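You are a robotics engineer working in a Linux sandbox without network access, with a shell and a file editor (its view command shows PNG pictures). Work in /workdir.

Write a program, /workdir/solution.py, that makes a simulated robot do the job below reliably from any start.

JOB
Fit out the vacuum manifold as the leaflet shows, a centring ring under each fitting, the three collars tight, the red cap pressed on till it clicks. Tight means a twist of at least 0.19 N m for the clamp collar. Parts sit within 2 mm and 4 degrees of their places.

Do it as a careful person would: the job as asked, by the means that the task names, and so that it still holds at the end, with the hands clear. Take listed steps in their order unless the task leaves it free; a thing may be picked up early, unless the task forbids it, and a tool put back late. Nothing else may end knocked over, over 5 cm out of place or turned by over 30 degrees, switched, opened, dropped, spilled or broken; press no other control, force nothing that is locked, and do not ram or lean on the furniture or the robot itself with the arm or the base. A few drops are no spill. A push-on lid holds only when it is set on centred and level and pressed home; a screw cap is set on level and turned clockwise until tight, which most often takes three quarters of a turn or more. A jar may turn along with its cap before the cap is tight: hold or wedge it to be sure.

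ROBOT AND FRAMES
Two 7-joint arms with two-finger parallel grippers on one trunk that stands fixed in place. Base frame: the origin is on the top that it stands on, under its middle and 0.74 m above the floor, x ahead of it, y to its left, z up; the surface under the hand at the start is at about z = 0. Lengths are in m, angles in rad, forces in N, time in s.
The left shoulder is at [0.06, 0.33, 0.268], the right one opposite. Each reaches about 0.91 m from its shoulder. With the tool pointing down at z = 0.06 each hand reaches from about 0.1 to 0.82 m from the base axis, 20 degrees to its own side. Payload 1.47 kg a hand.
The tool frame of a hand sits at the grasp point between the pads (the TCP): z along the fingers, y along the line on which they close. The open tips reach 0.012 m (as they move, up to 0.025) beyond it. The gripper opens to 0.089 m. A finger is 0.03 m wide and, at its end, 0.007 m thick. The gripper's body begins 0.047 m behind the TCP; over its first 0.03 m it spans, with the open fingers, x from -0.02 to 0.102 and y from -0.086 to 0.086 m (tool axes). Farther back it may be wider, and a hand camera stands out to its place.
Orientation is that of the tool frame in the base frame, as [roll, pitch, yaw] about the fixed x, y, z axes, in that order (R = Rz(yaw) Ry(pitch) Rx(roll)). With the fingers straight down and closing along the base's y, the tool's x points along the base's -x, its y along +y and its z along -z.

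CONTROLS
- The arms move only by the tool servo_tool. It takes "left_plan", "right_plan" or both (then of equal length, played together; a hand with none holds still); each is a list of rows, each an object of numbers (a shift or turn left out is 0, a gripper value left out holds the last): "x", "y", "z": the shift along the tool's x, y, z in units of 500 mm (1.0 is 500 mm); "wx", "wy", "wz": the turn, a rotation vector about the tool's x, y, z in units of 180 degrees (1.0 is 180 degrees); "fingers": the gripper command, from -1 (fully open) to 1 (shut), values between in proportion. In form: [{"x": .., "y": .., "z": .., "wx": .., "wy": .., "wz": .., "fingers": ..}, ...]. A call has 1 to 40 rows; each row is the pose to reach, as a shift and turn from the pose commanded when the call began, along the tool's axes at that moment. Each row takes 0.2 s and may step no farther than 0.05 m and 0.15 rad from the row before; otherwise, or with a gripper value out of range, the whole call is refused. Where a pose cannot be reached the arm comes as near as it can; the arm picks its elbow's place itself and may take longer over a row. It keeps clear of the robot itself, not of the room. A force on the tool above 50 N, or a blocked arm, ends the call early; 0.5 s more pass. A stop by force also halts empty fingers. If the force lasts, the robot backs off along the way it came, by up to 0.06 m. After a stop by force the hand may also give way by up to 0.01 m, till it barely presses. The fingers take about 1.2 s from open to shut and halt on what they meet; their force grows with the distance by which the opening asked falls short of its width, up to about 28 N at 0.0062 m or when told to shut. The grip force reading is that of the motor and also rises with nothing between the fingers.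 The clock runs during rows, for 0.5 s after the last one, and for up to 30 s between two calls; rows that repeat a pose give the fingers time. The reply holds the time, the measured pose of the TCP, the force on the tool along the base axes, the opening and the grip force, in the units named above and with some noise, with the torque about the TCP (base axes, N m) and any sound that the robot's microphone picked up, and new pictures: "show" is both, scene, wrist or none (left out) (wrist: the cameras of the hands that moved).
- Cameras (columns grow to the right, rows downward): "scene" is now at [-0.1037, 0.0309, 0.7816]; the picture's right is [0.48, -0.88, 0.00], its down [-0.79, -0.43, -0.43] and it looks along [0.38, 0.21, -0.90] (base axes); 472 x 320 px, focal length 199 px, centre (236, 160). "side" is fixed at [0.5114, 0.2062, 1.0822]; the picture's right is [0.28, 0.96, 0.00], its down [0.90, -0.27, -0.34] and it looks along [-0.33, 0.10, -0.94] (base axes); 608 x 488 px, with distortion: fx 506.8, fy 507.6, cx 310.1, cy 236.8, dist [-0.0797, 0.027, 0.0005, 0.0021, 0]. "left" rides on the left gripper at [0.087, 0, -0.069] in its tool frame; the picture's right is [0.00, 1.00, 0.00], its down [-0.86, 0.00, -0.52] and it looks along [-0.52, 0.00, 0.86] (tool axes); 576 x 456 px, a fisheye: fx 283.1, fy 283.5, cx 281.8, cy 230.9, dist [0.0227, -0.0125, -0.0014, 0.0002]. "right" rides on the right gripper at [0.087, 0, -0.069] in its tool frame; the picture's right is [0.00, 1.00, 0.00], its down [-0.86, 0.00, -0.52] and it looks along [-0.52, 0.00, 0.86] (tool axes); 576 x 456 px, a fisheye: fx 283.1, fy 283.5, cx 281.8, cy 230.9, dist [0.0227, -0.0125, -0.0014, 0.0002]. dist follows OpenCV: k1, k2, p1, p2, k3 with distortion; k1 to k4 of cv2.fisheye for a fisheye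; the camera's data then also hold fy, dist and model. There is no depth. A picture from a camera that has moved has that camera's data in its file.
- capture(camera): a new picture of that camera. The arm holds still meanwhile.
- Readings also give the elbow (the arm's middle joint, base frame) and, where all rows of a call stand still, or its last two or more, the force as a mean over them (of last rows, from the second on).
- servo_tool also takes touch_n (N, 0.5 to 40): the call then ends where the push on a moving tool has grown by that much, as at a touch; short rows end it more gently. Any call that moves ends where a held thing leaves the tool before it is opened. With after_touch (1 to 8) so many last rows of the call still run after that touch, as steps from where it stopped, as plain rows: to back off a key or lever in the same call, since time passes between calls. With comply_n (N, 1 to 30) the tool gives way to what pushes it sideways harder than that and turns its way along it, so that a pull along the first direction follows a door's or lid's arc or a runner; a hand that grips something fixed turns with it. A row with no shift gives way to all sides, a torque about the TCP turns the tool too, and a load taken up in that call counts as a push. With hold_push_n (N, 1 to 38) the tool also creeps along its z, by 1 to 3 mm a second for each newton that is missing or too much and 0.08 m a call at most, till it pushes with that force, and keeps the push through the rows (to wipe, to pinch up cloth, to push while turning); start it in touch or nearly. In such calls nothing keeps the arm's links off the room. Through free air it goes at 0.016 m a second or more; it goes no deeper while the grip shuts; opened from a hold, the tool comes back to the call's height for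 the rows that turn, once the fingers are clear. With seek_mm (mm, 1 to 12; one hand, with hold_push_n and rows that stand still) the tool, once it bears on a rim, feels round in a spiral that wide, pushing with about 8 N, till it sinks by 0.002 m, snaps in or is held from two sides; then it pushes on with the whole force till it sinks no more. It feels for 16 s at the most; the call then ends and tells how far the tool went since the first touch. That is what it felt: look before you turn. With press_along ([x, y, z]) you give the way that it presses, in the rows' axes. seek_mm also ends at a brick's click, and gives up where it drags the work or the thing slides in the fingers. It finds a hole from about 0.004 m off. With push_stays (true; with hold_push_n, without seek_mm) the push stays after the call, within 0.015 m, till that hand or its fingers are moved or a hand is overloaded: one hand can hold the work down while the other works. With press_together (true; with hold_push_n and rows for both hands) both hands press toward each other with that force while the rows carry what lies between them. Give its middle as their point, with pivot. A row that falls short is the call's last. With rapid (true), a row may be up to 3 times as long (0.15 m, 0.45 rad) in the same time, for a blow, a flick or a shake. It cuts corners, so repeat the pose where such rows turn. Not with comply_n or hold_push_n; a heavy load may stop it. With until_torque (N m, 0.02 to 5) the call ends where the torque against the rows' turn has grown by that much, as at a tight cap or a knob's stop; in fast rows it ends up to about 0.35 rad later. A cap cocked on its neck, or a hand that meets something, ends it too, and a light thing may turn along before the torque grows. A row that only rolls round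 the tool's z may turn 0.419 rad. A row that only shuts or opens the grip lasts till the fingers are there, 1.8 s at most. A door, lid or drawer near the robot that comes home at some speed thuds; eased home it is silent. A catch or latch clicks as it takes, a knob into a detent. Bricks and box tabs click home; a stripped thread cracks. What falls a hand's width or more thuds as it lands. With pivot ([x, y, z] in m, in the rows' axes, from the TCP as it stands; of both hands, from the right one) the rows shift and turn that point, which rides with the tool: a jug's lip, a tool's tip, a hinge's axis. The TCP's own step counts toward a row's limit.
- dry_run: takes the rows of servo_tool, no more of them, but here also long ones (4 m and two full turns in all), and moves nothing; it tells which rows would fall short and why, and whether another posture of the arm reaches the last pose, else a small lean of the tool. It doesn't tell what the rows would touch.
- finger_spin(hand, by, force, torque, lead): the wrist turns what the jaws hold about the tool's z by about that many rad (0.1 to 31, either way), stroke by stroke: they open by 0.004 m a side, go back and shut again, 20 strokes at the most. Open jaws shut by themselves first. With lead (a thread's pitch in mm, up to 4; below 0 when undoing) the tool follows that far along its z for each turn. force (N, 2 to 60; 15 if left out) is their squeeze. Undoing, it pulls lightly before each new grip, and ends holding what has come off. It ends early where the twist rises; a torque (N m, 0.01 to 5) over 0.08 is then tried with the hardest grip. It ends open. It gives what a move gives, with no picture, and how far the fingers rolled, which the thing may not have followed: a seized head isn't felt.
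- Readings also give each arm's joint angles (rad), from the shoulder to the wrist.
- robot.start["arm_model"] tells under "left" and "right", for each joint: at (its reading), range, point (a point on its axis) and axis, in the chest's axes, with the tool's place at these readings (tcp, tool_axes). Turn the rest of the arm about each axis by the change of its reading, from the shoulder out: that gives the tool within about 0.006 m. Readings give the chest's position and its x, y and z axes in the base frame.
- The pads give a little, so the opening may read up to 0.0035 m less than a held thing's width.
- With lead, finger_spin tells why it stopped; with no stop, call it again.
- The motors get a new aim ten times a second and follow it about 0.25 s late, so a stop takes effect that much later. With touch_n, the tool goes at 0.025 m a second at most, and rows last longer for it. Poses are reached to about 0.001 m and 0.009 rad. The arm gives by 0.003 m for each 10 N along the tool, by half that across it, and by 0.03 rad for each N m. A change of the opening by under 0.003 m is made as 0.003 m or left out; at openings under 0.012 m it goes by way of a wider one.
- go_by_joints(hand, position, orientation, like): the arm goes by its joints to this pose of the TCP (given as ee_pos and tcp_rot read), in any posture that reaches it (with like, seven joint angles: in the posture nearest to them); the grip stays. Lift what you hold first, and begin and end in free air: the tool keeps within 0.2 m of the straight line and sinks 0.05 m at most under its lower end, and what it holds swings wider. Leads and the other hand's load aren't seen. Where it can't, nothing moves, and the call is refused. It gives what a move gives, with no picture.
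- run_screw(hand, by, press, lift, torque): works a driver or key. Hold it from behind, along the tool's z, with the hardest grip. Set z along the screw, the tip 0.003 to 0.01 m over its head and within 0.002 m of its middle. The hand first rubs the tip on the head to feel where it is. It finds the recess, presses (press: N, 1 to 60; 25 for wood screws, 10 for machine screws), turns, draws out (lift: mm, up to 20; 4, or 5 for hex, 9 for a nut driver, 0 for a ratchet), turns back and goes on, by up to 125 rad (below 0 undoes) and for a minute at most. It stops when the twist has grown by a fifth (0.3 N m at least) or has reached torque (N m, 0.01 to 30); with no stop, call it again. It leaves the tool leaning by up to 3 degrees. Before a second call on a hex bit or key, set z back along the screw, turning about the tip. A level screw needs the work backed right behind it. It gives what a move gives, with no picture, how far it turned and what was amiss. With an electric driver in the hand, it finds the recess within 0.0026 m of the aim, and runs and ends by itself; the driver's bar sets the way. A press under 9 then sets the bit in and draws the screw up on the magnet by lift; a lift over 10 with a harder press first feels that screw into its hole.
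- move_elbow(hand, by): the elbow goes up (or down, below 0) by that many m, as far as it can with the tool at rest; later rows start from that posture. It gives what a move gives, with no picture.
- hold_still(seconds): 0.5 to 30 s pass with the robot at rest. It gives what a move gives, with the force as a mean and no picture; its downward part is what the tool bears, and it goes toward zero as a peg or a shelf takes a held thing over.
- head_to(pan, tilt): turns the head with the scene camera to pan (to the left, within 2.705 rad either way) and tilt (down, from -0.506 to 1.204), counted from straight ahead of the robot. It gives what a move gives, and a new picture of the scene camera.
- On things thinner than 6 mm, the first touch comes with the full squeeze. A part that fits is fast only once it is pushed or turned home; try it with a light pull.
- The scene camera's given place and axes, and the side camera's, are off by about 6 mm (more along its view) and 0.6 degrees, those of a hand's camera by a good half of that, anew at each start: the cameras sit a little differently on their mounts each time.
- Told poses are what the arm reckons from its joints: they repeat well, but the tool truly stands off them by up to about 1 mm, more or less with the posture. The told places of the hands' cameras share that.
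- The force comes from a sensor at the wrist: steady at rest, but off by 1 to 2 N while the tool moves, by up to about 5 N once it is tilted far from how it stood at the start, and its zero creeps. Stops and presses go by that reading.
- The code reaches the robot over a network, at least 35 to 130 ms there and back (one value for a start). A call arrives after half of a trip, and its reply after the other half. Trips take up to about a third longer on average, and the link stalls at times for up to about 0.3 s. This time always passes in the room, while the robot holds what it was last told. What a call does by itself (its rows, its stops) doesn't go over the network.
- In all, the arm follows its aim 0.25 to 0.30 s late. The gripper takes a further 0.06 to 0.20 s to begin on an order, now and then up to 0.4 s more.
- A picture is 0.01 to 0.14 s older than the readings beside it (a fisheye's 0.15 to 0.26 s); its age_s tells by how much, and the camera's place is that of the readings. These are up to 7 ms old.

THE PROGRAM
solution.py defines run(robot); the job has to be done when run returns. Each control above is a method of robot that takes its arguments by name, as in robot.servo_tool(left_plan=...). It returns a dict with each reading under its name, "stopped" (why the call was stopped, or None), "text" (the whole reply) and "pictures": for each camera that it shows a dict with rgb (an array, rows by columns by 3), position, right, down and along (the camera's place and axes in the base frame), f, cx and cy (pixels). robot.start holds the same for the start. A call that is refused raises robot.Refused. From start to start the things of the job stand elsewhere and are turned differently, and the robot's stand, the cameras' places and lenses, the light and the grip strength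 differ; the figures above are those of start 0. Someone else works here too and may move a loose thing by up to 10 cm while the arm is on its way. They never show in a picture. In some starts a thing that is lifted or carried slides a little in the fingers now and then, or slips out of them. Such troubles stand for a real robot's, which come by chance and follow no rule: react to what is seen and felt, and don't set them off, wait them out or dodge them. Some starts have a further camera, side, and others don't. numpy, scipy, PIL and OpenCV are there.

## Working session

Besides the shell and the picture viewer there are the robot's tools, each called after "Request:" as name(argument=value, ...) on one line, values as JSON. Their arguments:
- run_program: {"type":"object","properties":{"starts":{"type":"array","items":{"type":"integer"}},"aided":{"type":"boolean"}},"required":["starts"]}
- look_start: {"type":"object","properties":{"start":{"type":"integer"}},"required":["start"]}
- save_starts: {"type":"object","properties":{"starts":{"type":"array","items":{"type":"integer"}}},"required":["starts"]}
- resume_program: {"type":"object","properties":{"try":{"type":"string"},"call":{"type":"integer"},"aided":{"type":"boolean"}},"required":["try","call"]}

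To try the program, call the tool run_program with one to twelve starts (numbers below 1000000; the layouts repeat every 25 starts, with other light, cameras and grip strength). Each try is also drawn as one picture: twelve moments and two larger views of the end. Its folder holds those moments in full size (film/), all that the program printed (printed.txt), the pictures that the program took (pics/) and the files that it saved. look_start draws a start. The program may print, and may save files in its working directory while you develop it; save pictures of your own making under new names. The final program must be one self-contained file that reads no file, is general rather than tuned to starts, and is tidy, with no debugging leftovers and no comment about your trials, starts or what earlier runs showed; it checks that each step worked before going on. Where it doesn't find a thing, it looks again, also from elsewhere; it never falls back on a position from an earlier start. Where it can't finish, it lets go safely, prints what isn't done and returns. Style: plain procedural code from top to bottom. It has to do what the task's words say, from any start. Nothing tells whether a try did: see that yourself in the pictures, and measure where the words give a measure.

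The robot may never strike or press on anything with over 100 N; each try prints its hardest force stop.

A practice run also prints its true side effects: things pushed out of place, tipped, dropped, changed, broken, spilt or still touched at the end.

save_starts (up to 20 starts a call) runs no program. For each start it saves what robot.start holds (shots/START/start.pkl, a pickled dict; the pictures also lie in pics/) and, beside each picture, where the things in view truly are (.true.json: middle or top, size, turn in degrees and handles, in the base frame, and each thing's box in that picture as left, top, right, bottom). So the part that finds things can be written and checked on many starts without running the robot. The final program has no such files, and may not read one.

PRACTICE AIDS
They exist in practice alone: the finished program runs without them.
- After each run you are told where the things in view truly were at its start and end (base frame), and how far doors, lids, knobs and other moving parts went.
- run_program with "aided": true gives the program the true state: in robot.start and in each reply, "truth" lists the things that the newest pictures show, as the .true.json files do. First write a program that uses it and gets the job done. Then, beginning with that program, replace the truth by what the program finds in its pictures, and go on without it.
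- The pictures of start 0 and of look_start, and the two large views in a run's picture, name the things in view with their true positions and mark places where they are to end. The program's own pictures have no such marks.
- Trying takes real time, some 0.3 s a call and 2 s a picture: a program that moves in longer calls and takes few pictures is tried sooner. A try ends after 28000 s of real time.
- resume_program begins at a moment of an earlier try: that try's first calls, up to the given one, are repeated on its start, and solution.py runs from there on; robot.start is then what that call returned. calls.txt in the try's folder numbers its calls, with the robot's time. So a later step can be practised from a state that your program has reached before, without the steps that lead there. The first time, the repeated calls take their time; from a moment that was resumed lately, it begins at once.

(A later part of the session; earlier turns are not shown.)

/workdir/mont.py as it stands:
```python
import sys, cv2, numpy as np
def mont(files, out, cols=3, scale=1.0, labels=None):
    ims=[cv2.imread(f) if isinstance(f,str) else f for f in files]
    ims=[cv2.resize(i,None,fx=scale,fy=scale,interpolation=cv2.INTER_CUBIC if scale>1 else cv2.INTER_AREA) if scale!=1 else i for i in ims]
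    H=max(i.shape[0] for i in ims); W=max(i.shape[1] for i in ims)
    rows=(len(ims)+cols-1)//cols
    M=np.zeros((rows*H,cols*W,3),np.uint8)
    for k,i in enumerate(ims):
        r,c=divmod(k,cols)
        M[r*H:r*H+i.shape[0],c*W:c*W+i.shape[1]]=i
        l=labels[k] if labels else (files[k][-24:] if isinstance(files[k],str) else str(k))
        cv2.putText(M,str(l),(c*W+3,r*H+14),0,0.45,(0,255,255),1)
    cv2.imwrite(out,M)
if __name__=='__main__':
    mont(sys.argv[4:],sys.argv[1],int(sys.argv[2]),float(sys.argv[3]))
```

Request:
run_program(starts=[325,326,327,328,329,331,332,335,341,343,346,348])

```text
start 325: the program ran to its end; ended at 927 s after 540 calls; force stops 0; side effects: none; picture: runs/053_start325/film.png
truly, at the start (base frame, m): centring ring middle [0.218, 0.585, 0.021], turned -89.0 degrees; gauge head middle [0.414, 0.55, 0.035], turned -71.0 degrees; centring ring middle [0.22, 0.515, 0.021], turned -89.0 degrees; vent valve middle [0.159, 0.204, 0.028], turned 100.0 degrees; centring ring middle [0.222, 0.445, 0.021], turned -89.0 degrees; hose nozzle middle [0.079, 0.422, 0.027], turned 116.0 degrees; clamp collar middle [0.146, 0.084, 0.011], turned 93.0 degrees; clamp collar middle [0.128, -0.144, 0.011], turned -121.0 degrees; clamp collar middle [0.343, 0.324, 0.011], turned 102.0 degrees; dust cap middle [0.34, 0.216, 0.012], turned -76.0 degrees; leaflet middle [0.56, 0.282, 0.133], turned -89.0 degrees
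truly, at the end (base frame, m): centring ring middle [0.253, 0.109, 0.076], turned 167.0 degrees; gauge head middle [0.253, 0.289, 0.113], turned -115.0 degrees; centring ring middle [0.253, 0.2, 0.076], turned -162.0 degrees; vent valve middle [0.253, 0.2, 0.106], turned 100.0 degrees; centring ring middle [0.253, 0.29, 0.076], turned -162.0 degrees; hose nozzle middle [0.252, 0.109, 0.105], turned -3.0 degrees; clamp collar middle [0.253, 0.2, 0.078], turned -21.0 degrees; clamp collar middle [0.253, 0.11, 0.078], turned -111.0 degrees; clamp collar middle [0.253, 0.29, 0.078], turned 172.0 degrees; dust cap middle [0.252, 0.109, 0.126], turned -45.0 degrees
The manifold is fitted out.

start 326: the program ran to its end; ended at 959 s after 549 calls; force stops 0; side effects: none; picture: runs/053_start326/film.png
truly, at the start (base frame, m): centring ring middle [0.105, -0.06, 0.021], turned -11.0 degrees; gauge head middle [0.038, -0.112, 0.035], turned 68.0 degrees; centring ring middle [0.174, -0.073, 0.021], turned -11.0 degrees; vent valve middle [0.38, -0.178, 0.028], turned -41.0 degrees; centring ring middle [0.243, -0.086, 0.021], turned -11.0 degrees; hose nozzle middle [0.091, 0.072, 0.027], turned 55.0 degrees; clamp collar middle [0.533, -0.366, 0.011], turned -134.0 degrees; clamp collar middle [0.414, -0.319, 0.011], turned 156.0 degrees; clamp collar middle [0.289, -0.428, 0.011], turned -149.0 degrees; dust cap middle [0.456, -0.545, 0.012], turned 48.0 degrees; leaflet middle [0.527, -0.029, 0.133], turned -57.0 degrees; ring stand middle [0.174, -0.073, 0.011], turned -11.0 degrees
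truly, at the end (base frame, m): centring ring middle [0.313, -0.309, 0.076], turned -24.0 degrees; gauge head middle [0.185, -0.181, 0.113], turned 59.0 degrees; centring ring middle [0.186, -0.181, 0.076], turned -11.0 degrees; vent valve middle [0.25, -0.245, 0.106], turned -70.0 degrees; centring ring middle [0.25, -0.245, 0.076], turned -26.0 degrees; hose nozzle middle [0.313, -0.308, 0.105], turned -5.0 degrees; clamp collar middle [0.313, -0.309, 0.078], turned -92.0 degrees; clamp collar middle [0.186, -0.182, 0.078], turned 141.0 degrees; clamp collar middle [0.25, -0.245, 0.078], turned 146.0 degrees; dust cap middle [0.313, -0.308, 0.126], turned 78.0 degrees
The manifold is fitted out.

start 327: the program ran to its end; ended at 965 s after 536 calls; force stops 0; side effects: none; picture: runs/053_start327/film.png
truly, at the start (base frame, m): centring ring middle [0.429, 0.476, 0.021], turned -115.0 degrees; gauge head middle [0.357, 0.172, 0.035], turned -98.0 degrees; centring ring middle [0.4, 0.413, 0.021], turned -115.0 degrees; vent valve middle [0.166, 0.251, 0.028], turned -79.0 degrees; centring ring middle [0.371, 0.349, 0.021], turned -115.0 degrees; hose nozzle middle [0.558, 0.581, 0.027], turned 102.0 degrees; clamp collar middle [0.134, -0.02, 0.011], turned -71.0 degrees; clamp collar middle [0.228, 0.055, 0.011], turned 128.0 degrees; clamp collar middle [0.401, 0.104, 0.011], turned 137.0 degrees; dust cap middle [0.135, 0.201, 0.012], turned -21.0 degrees; leaflet middle [0.611, -0.011, 0.133], turned -134.0 degrees; ring stand middle [0.4, 0.413, 0.011], turned -115.0 degrees
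truly, at the end (base frame, m): centring ring middle [0.186, 0.111, 0.076], turned -178.0 degrees; gauge head middle [0.314, 0.238, 0.113], turned -83.0 degrees; centring ring middle [0.25, 0.175, 0.076], turned 154.0 degrees; vent valve middle [0.25, 0.175, 0.106], turned -34.0 degrees; centring ring middle [0.313, 0.238, 0.076], turned -144.0 degrees; hose nozzle middle [0.186, 0.11, 0.105], turned 12.0 degrees; clamp collar middle [0.186, 0.111, 0.078], turned 28.0 degrees; clamp collar middle [0.25, 0.175, 0.078], turned -72.0 degrees; clamp collar middle [0.313, 0.238, 0.078], turned 164.0 degrees; dust cap middle [0.186, 0.11, 0.126], turned 9.0 degrees
The manifold is fitted out.

start 328: the program ran to its end; ended at 946 s after 533 calls; force stops 0; side effects: none; picture: runs/053_start328/film.png
truly, at the start (base frame, m): centring ring middle [0.215, 0.61, 0.021], turned -76.0 degrees; gauge head middle [0.359, 0.495, 0.035], turned 62.0 degrees; centring ring middle [0.232, 0.542, 0.021], turned -76.0 degrees; vent valve middle [0.08, 0.598, 0.028], turned -137.0 degrees; centring ring middle [0.249, 0.474, 0.021], turned -76.0 degrees; hose nozzle middle [0.402, 0.579, 0.027], turned -66.0 degrees; clamp collar middle [0.205, 0.006, 0.011], turned 138.0 degrees; clamp collar middle [0.346, 0.157, 0.011], turned 14.0 degrees; clamp collar middle [0.258, -0.239, 0.011], turned 104.0 degrees; dust cap middle [0.097, 0.001, 0.012], turned -141.0 degrees; leaflet middle [0.557, 0.115, 0.133], turned -103.0 degrees; ring stand middle [0.232, 0.542, 0.011], turned -76.0 degrees
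truly, at the end (base frame, m): centring ring middle [0.253, 0.11, 0.076], turned 147.0 degrees; gauge head middle [0.253, 0.29, 0.113], turned 15.0 degrees; centring ring middle [0.253, 0.2, 0.076], turned -121.0 degrees; vent valve middle [0.253, 0.2, 0.106], turned 118.0 degrees; centring ring middle [0.254, 0.29, 0.076], turned -106.0 degrees; hose nozzle middle [0.252, 0.11, 0.105], turned -142.0 degrees; clamp collar middle [0.253, 0.2, 0.078], turned 97.0 degrees; clamp collar middle [0.253, 0.29, 0.078], turned 70.0 degrees; clamp collar middle [0.253, 0.11, 0.078], turned 139.0 degrees; dust cap middle [0.252, 0.11, 0.126], turned 174.0 degrees
The manifold is fitted out.

start 329: the program ran to its end; ended at 963 s after 534 calls; force stops 0; side effects: none; picture: runs/053_start329/film.png
truly, at the start (base frame, m): centring ring middle [0.445, 0.507, 0.021], turned -133.0 degrees; gauge head middle [0.401, 0.1, 0.035], turned 36.0 degrees; centring ring middle [0.396, 0.456, 0.021], turned -133.0 degrees; vent valve middle [0.478, 0.423, 0.028], turned -78.0 degrees; centring ring middle [0.348, 0.406, 0.021], turned -133.0 degrees; hose nozzle middle [0.596, 0.341, 0.027], turned 49.0 degrees; clamp collar middle [0.194, 0.272, 0.011], turned 51.0 degrees; clamp collar middle [0.215, 0.034, 0.011], turned 64.0 degrees; clamp collar middle [0.127, 0.184, 0.011], turned 115.0 degrees; dust cap middle [0.099, 0.017, 0.012], turned -133.0 degrees; leaflet middle [0.543, -0.045, 0.133], turned -147.0 degrees; ring stand middle [0.396, 0.456, 0.011], turned -133.0 degrees
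truly, at the end (base frame, m): centring ring middle [0.186, 0.111, 0.076], turned -164.0 degrees; gauge head middle [0.314, 0.238, 0.113], turned 51.0 degrees; centring ring middle [0.25, 0.175, 0.076], turned -163.0 degrees; vent valve middle [0.25, 0.175, 0.106], turned -123.0 degrees; centring ring middle [0.314, 0.238, 0.076], turned 180.0 degrees; hose nozzle middle [0.186, 0.111, 0.105], turned -11.0 degrees; clamp collar middle [0.313, 0.238, 0.078], turned 60.0 degrees; clamp collar middle [0.186, 0.111, 0.078], turned -151.0 degrees; clamp collar middle [0.25, 0.175, 0.078], turned -102.0 degrees; dust cap middle [0.186, 0.111, 0.126], turned -88.0 degrees
The manifold is fitted out.

start 331: the simulator could not run this start; take another

start 332: the program ran to its end; ended at 929 s after 543 calls; force stops 0; side effects: none; picture: runs/053_start332/film.png
truly, at the start (base frame, m): centring ring middle [0.129, -0.045, 0.021], turned -40.0 degrees; gauge head middle [0.102, -0.125, 0.035], turned 48.0 degrees; centring ring middle [0.183, -0.09, 0.021], turned -40.0 degrees; vent valve middle [-0.12, -0.068, 0.028], turned 74.0 degrees; centring ring middle [0.237, -0.134, 0.021], turned -40.0 degrees; hose nozzle middle [0.212, 0.022, 0.027], turned -107.0 degrees; clamp collar middle [0.242, -0.473, 0.011], turned -109.0 degrees; clamp collar middle [0.448, -0.294, 0.011], turned -62.0 degrees; clamp collar middle [0.513, -0.373, 0.011], turned -94.0 degrees; dust cap middle [0.449, -0.495, 0.012], turned -148.0 degrees; leaflet middle [0.56, -0.025, 0.133], turned -50.0 degrees; ring stand middle [0.183, -0.089, 0.011], turned -40.0 degrees
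truly, at the end (base frame, m): centring ring middle [0.313, -0.308, 0.076], turned -39.0 degrees; gauge head middle [0.187, -0.182, 0.113], turned 48.0 degrees; centring ring middle [0.25, -0.245, 0.076], turned -39.0 degrees; vent valve middle [0.25, -0.245, 0.106], turned -106.0 degrees; centring ring middle [0.186, -0.182, 0.076], turned -8.0 degrees; hose nozzle middle [0.313, -0.308, 0.105], turned -152.0 degrees; clamp collar middle [0.25, -0.245, 0.078], turned -50.0 degrees; clamp collar middle [0.186, -0.182, 0.078], turned -49.0 degrees; clamp collar middle [0.313, -0.309, 0.078], turned -48.0 degrees; dust cap middle [0.313, -0.308, 0.126], turned -133.0 degrees
The manifold is fitted out.

start 335: the program ran to its end; ended at 993 s after 547 calls; force stops 0; side effects: none; picture: runs/053_start335/film.png
truly, at the start (base frame, m): centring ring middle [0.096, 0.131, 0.021], turned -85.0 degrees; gauge head middle [0.333, 0.257, 0.035], turned -15.0 degrees; centring ring middle [0.102, 0.062, 0.021], turned -85.0 degrees; vent valve middle [0.23, 0.108, 0.028], turned 156.0 degrees; centring ring middle [0.108, -0.008, 0.021], turned -85.0 degrees; hose nozzle middle [-0.018, 0.119, 0.027], turned -96.0 degrees; clamp collar middle [0.351, -0.259, 0.011], turned 84.0 degrees; clamp collar middle [0.223, -0.41, 0.011], turned -175.0 degrees; clamp collar middle [0.045, -0.469, 0.011], turned -85.0 degrees; dust cap middle [0.357, -0.189, 0.012], turned 174.0 degrees; leaflet middle [0.55, -0.115, 0.133], turned -107.0 degrees
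truly, at the end (base frame, m): centring ring middle [0.203, -0.24, 0.076], turned -94.0 degrees; gauge head middle [0.203, -0.06, 0.113], turned -30.0 degrees; centring ring middle [0.203, -0.15, 0.076], turned -84.0 degrees; vent valve middle [0.203, -0.149, 0.106], turned 126.0 degrees; centring ring middle [0.203, -0.06, 0.076], turned 5.0 degrees; hose nozzle middle [0.203, -0.24, 0.105], turned 25.0 degrees; clamp collar middle [0.203, -0.06, 0.078], turned 63.0 degrees; clamp collar middle [0.203, -0.15, 0.078], turned 159.0 degrees; clamp collar middle [0.203, -0.24, 0.078], turned 73.0 degrees; dust cap middle [0.203, -0.24, 0.126], turned 123.0 degrees
The manifold is fitted out.

start 341: the program ran to its end; ended at 953 s after 511 calls; force stops 0; side effects: none; picture: runs/053_start341/film.png
truly, at the start (base frame, m): centring ring middle [0.157, 0.58, 0.021], turned -69.0 degrees; gauge head middle [0.138, 0.218, 0.035], turned -63.0 degrees; centring ring middle [0.182, 0.515, 0.021], turned -69.0 degrees; vent valve middle [0.412, 0.393, 0.028], turned 173.0 degrees; centring ring middle [0.207, 0.45, 0.021], turned -69.0 degrees; hose nozzle middle [0.311, 0.261, 0.027], turned 166.0 degrees; clamp collar middle [0.259, -0.196, 0.011], turned -161.0 degrees; clamp collar middle [0.336, 0.15, 0.011], turned 94.0 degrees; clamp collar middle [0.19, -0.032, 0.011], turned 36.0 degrees; dust cap middle [0.144, 0.101, 0.012], turned 139.0 degrees; leaflet middle [0.552, 0.076, 0.133], turned -89.0 degrees; ring stand middle [0.182, 0.515, 0.011], turned -69.0 degrees
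truly, at the end (base frame, m): centring ring middle [0.253, 0.11, 0.076], turned 171.0 degrees; gauge head middle [0.253, 0.29, 0.113], turned -18.0 degrees; centring ring middle [0.253, 0.2, 0.076], turned -99.0 degrees; vent valve middle [0.254, 0.2, 0.106], turned 158.0 degrees; centring ring middle [0.253, 0.29, 0.076], turned -153.0 degrees; hose nozzle middle [0.253, 0.109, 0.105], turned 107.0 degrees; clamp collar middle [0.253, 0.11, 0.078], turned -94.0 degrees; clamp collar middle [0.253, 0.29, 0.078], turned 163.0 degrees; clamp collar middle [0.253, 0.2, 0.078], turned -12.0 degrees; dust cap middle [0.253, 0.109, 0.126], turned 109.0 degrees
The manifold is fitted out.

start 343: the program ran to its end; ended at 1307 s after 746 calls; force stops 0; side effects: none; picture: runs/053_start343/film.png
truly, at the start (base frame, m): centring ring middle [0.225, 0.45, 0.021], turned -97.0 degrees; gauge head middle [0.085, 0.0, 0.035], turned 170.0 degrees; centring ring middle [0.216, 0.381, 0.021], turned -97.0 degrees; vent valve middle [0.302, 0.185, 0.028], turned 16.0 degrees; centring ring middle [0.208, 0.311, 0.021], turned -97.0 degrees; hose nozzle middle [0.111, 0.181, 0.027], turned 162.0 degrees; clamp collar middle [0.298, -0.264, 0.011], turned -38.0 degrees; clamp collar middle [0.223, -0.137, 0.011], turned -178.0 degrees; clamp collar middle [0.205, -0.223, 0.011], turned -94.0 degrees; dust cap middle [0.278, 0.041, 0.012], turned -81.0 degrees; leaflet middle [0.496, 0.183, 0.133], turned -87.0 degrees; ring stand middle [0.216, 0.381, 0.011], turned -97.0 degrees
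truly, at the end (base frame, m): centring ring middle [0.203, -0.04, 0.076], turned -141.0 degrees; gauge head middle [0.203, 0.139, 0.113], turned 35.0 degrees; centring ring middle [0.203, 0.05, 0.076], turned 66.0 degrees; vent valve middle [0.202, 0.051, 0.106], turned 108.0 degrees; centring ring middle [0.203, 0.139, 0.076], turned -84.0 degrees; hose nozzle middle [0.203, -0.039, 0.105], turned 102.0 degrees; clamp collar middle [0.203, -0.04, 0.078], turned -102.0 degrees; clamp collar middle [0.203, 0.14, 0.078], turned -168.0 degrees; clamp collar middle [0.203, 0.05, 0.078], turned -155.0 degrees; dust cap middle [0.203, -0.039, 0.126], turned -126.0 degrees
Setback: the valve slipped out of the fingers.
Setback: the fingers met something on their way to the valve.
Setback: the fingers met something on their way to the valve.
Setback: the fingers met something on their way to the valve.
Setback: the fingers met something on their way to the valve.
Setback: the collar slipped out of the fingers.
The manifold is fitted out.

start 346: the program ran to its end; ended at 973 s after 562 calls; force stops 0; side effects: none; picture: runs/053_start346/film.png
truly, at the start (base frame, m): centring ring middle [0.256, 0.554, 0.021], turned -93.0 degrees; gauge head middle [0.118, 0.441, 0.035], turned -29.0 degrees; centring ring middle [0.252, 0.484, 0.021], turned -93.0 degrees; vent valve middle [0.011, 0.442, 0.028], turned -5.0 degrees; centring ring middle [0.248, 0.414, 0.021], turned -93.0 degrees; hose nozzle middle [0.455, 0.486, 0.027], turned -138.0 degrees; clamp collar middle [0.364, 0.062, 0.011], turned -35.0 degrees; clamp collar middle [0.417, -0.126, 0.011], turned -13.0 degrees; clamp collar middle [0.14, -0.092, 0.011], turned -133.0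 degrees; dust cap middle [0.301, 0.136, 0.012], turned -112.0 degrees; leaflet middle [0.614, 0.197, 0.133], turned -104.0 degrees; ring stand middle [0.252, 0.484, 0.011], turned -93.0 degrees
truly, at the end (base frame, m): centring ring middle [0.253, 0.11, 0.076], turned -167.0 degrees; gauge head middle [0.253, 0.29, 0.113], turned -90.0 degrees; centring ring middle [0.253, 0.2, 0.076], turned -153.0 degrees; vent valve middle [0.253, 0.199, 0.106], turned -155.0 degrees; centring ring middle [0.253, 0.29, 0.076], turned -93.0 degrees; hose nozzle middle [0.253, 0.11, 0.105], turned 144.0 degrees; clamp collar middle [0.253, 0.29, 0.078], turned -10.0 degrees; clamp collar middle [0.253, 0.11, 0.078], turned -2.0 degrees; clamp collar middle [0.253, 0.2, 0.078], turned -39.0 degrees; dust cap middle [0.253, 0.11, 0.126], turned 173.0 degrees
Setback: the nozzle is not between the fingers.
The manifold is fitted out.

start 348: the program ran to its end; ended at 910 s after 515 calls; force stops 0; side effects: none; picture: runs/053_start348/film.png
truly, at the start (base frame, m): centring ring middle [0.164, 0.605, 0.021], turned -81.0 degrees; gauge head middle [0.321, 0.366, 0.035], turned -111.0 degrees; centring ring middle [0.175, 0.536, 0.021], turned -81.0 degrees; vent valve middle [0.344, 0.212, 0.028], turned 127.0 degrees; centring ring middle [0.185, 0.467, 0.021], turned -81.0 degrees; hose nozzle middle [0.265, 0.659, 0.027], turned 5.0 degrees; clamp collar middle [0.418, 0.011, 0.011], turned 87.0 degrees; clamp collar middle [0.065, 0.196, 0.011], turned 133.0 degrees; clamp collar middle [0.315, 0.138, 0.011], turned -7.0 degrees; dust cap middle [0.053, -0.175, 0.012], turned 120.0 degrees; leaflet middle [0.578, 0.153, 0.133], turned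 -85.0 degrees; ring stand middle [0.175, 0.536, 0.011], turned -81.0 degrees
truly, at the end (base frame, m): centring ring middle [0.253, 0.11, 0.076], turned 173.0 degrees; gauge head middle [0.254, 0.29, 0.113], turned -127.0 degrees; centring ring middle [0.253, 0.2, 0.076], turned -154.0 degrees; vent valve middle [0.253, 0.201, 0.106], turned 128.0 degrees; centring ring middle [0.254, 0.29, 0.076], turned -171.0 degrees; hose nozzle middle [0.253, 0.11, 0.105], turned -115.0 degrees; clamp collar middle [0.253, 0.11, 0.078], turned 76.0 degrees; clamp collar middle [0.253, 0.2, 0.078], turned -66.0 degrees; clamp collar middle [0.253, 0.29, 0.078], turned 64.0 degrees; dust cap middle [0.253, 0.11, 0.126], turned -135.0 degrees
The manifold is fitted out.
```

View /workdir/runs/053_start343/film.png

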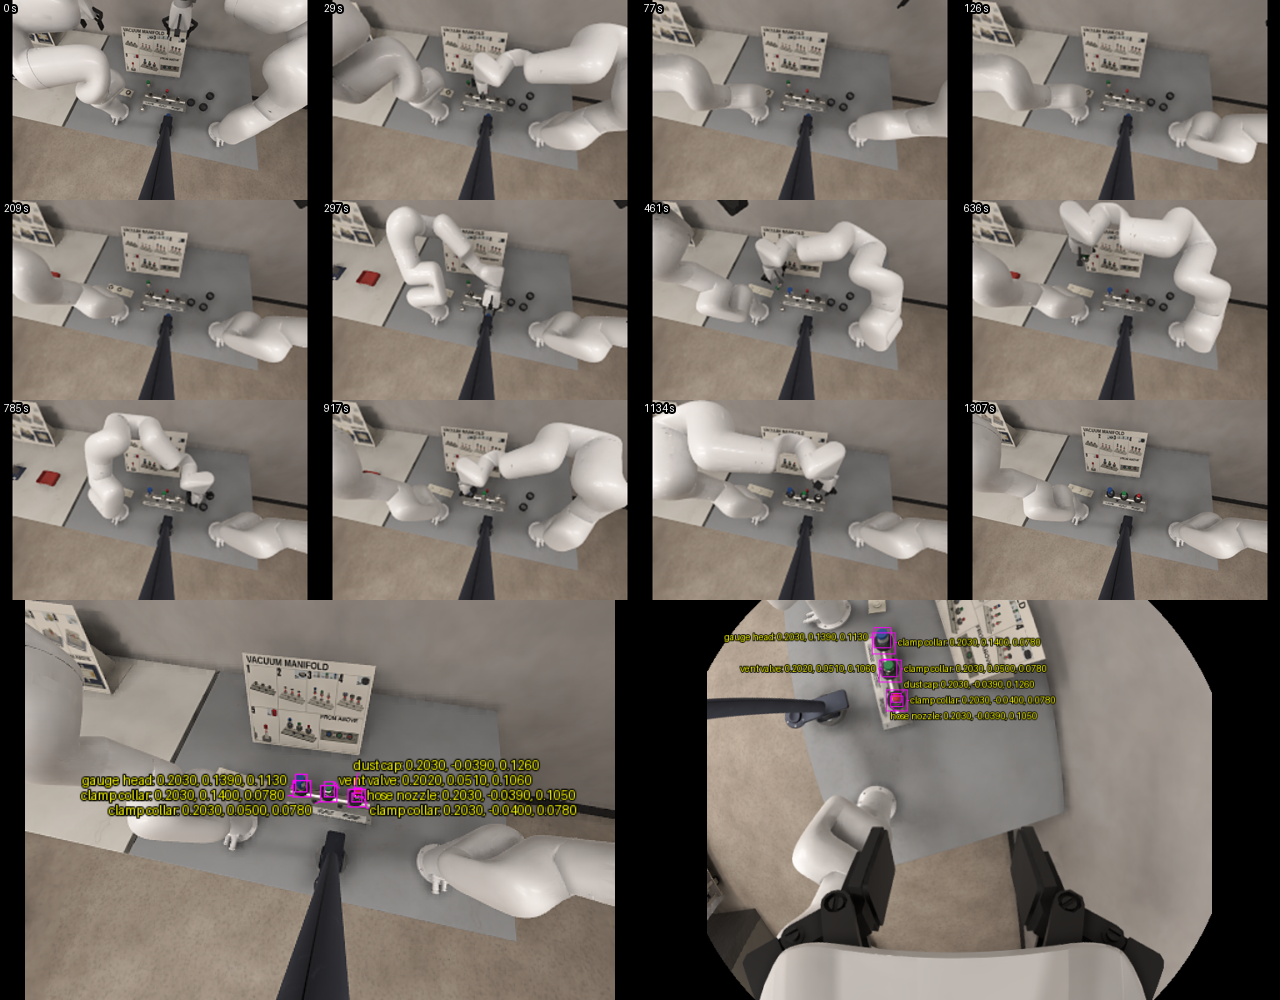

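```bash
cd /workdir && cmp solution.py runs/053_start343/solution.py && echo same-as-tried; sed -n 1,22p solution.py; grep -n -E "open\(|pickle|truth|note\(|\.json|TODO|debug" solution.py; grep -n "#" solution.py | grep -v -- "-----" | cut -c1-170; python3 - <<'E'
import glob,re
from mont import mont
fs=sorted(glob.glob('runs/053_start343/pics/*.png'),key=lambda f:int(re.findall(r'(\d+)_\w+\.png',f)[0]))
fs=[f for f in fs if 255<=int(re.findall(r'(\d+)_\w+\.png',f)[0])<=470][:36]
mont(fs,'/tmp/m.png',6,0.5,[f.split('/')[-1] for f in fs])
E
```

```text
same-as-tried
"""Fit out the vacuum manifold: rings, fittings, collars and the red cap."""
import itertools
from types import SimpleNamespace

import cv2
import numpy as np
from scipy import ndimage
from scipy.optimize import least_squares
from scipy.spatial.transform import Rotation

# ---------------------------------------------------------------- the robot

HANDS = ("left", "right")
OTHER = {"left": "right", "right": "left"}
SHOULDER = {"left": np.array([0.06, 0.33, 0.268]), "right": np.array([0.06, -0.33, 0.268])}
SIGN = {"left": np.array([-1.0, 1, -1, 1, -1, 1, -1]), "right": np.ones(7)}
LINKS = np.array([[0, 0, 0], [0, 0, 0], [0, 0, 0.293], [0.0525, 0, 0],
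                  [-0.0775, 0, 0.3425], [0, 0, 0], [-0.076, 0, 0.097]])
FLANGE_TO_TCP = 0.1498
LOW = np.array([-3.054, -2.024, -3.054, -0.052, -3.054, -1.658, -3.054])
HIGH = np.array([3.054, 2.059, 3.054, 3.159, 3.054, 3.106, 3.054])
FLIP = np.diag([-1.0, -1.0, 1.0])
27:# Capsules (frame, from, to, radius) of the right arm; frame 7 is the tool's. The left mirrors it.
41:# Balls of one finger: x, y beyond the pad, height over the tip, radius.
47:# The camera mast: capsules (from, to, radius), and the middle and half size of the plate at its foot.
629:# What gives a part away: weights of red, green and blue (or edges), its height, and annuli (from, to, weight).
642:# Angles from upright at which a fallen part may come to rest.
1019:# The least clue and the least match of the outline with which a part counts as found.
1138:        foot, axis = turned_over(kind, foot, axis)  # it was laid down the other way round
1263:# How each part is taken: height of the finger tips over its foot, its width there, and where to hold it when it lies.
1266:# Height of each part's foot when it is let go on a port.
1272:# From roomy to tight: clearance kept, spare opening of the fingers, leeway for a load, and berth given to the leaflet.
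1274:# How far from upright a part may be let go and still drop on to its foot.
1615:    # A collar that is round the flange drops home by itself; moving it sideways there would unseat the fitting.
```

View /tmp/m.png

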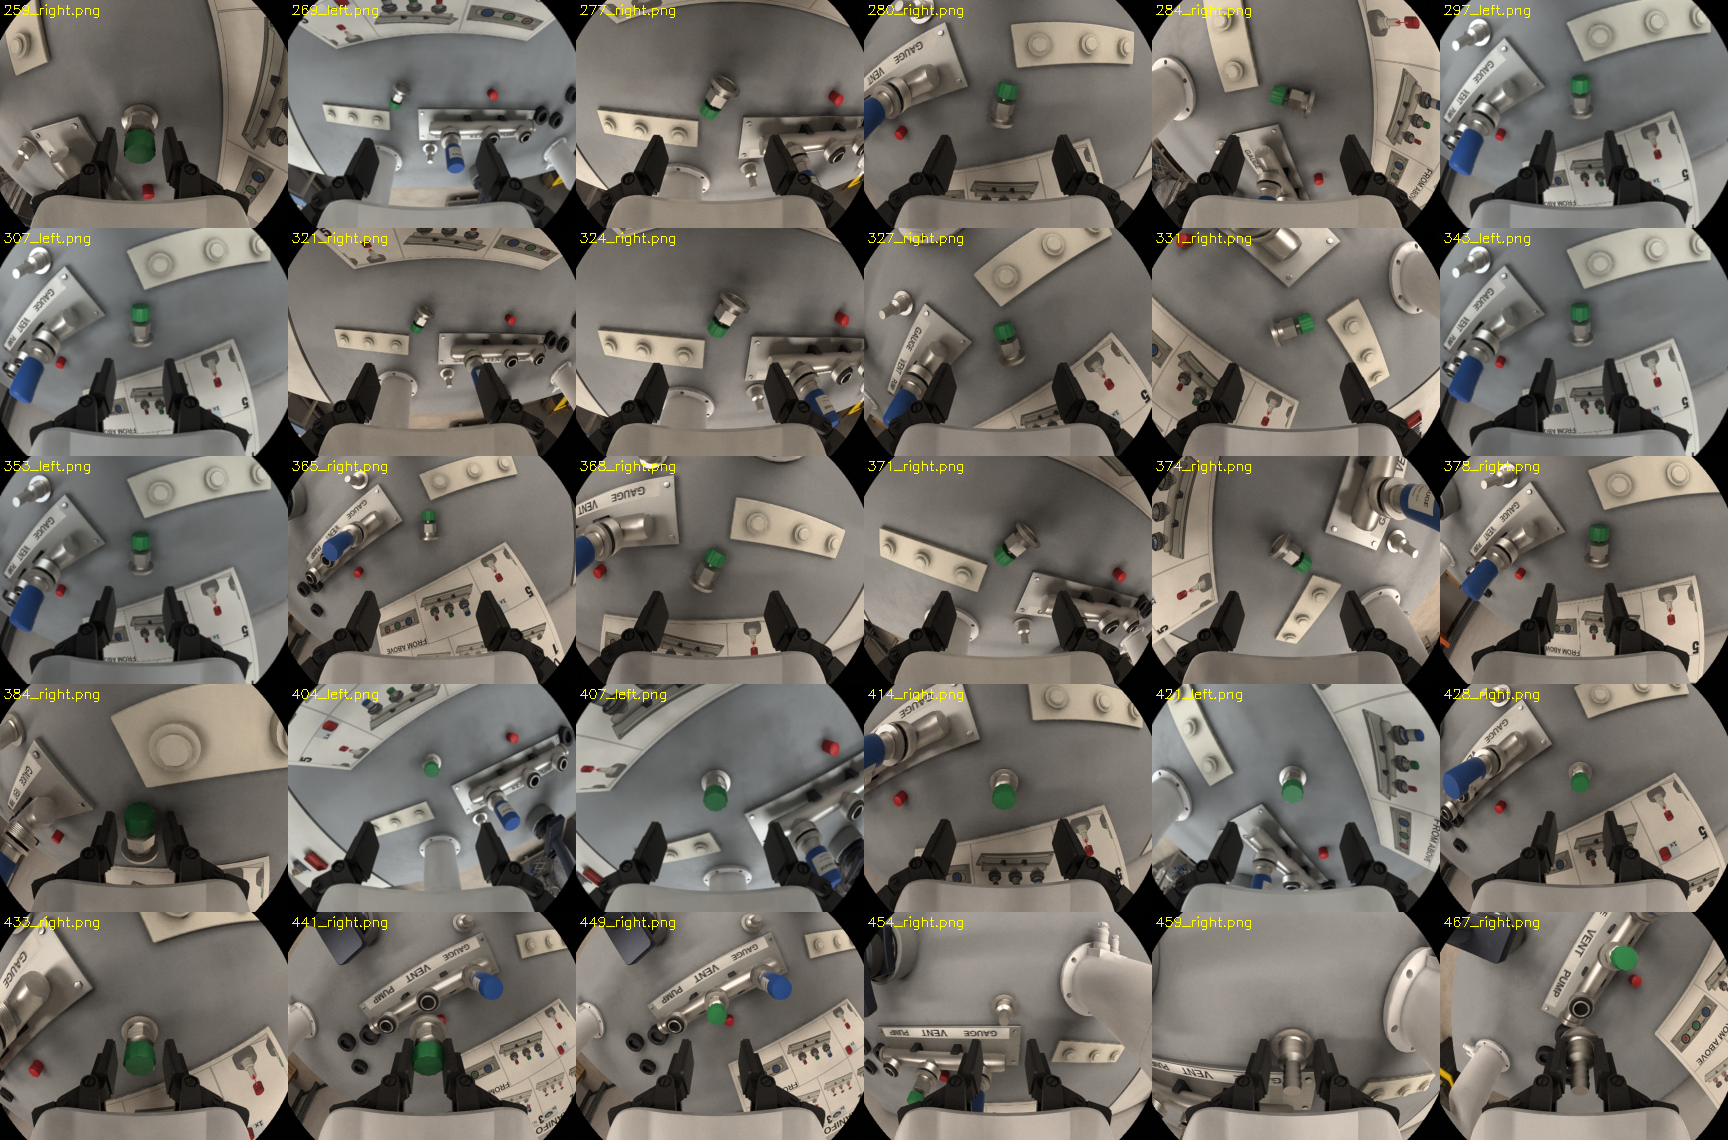

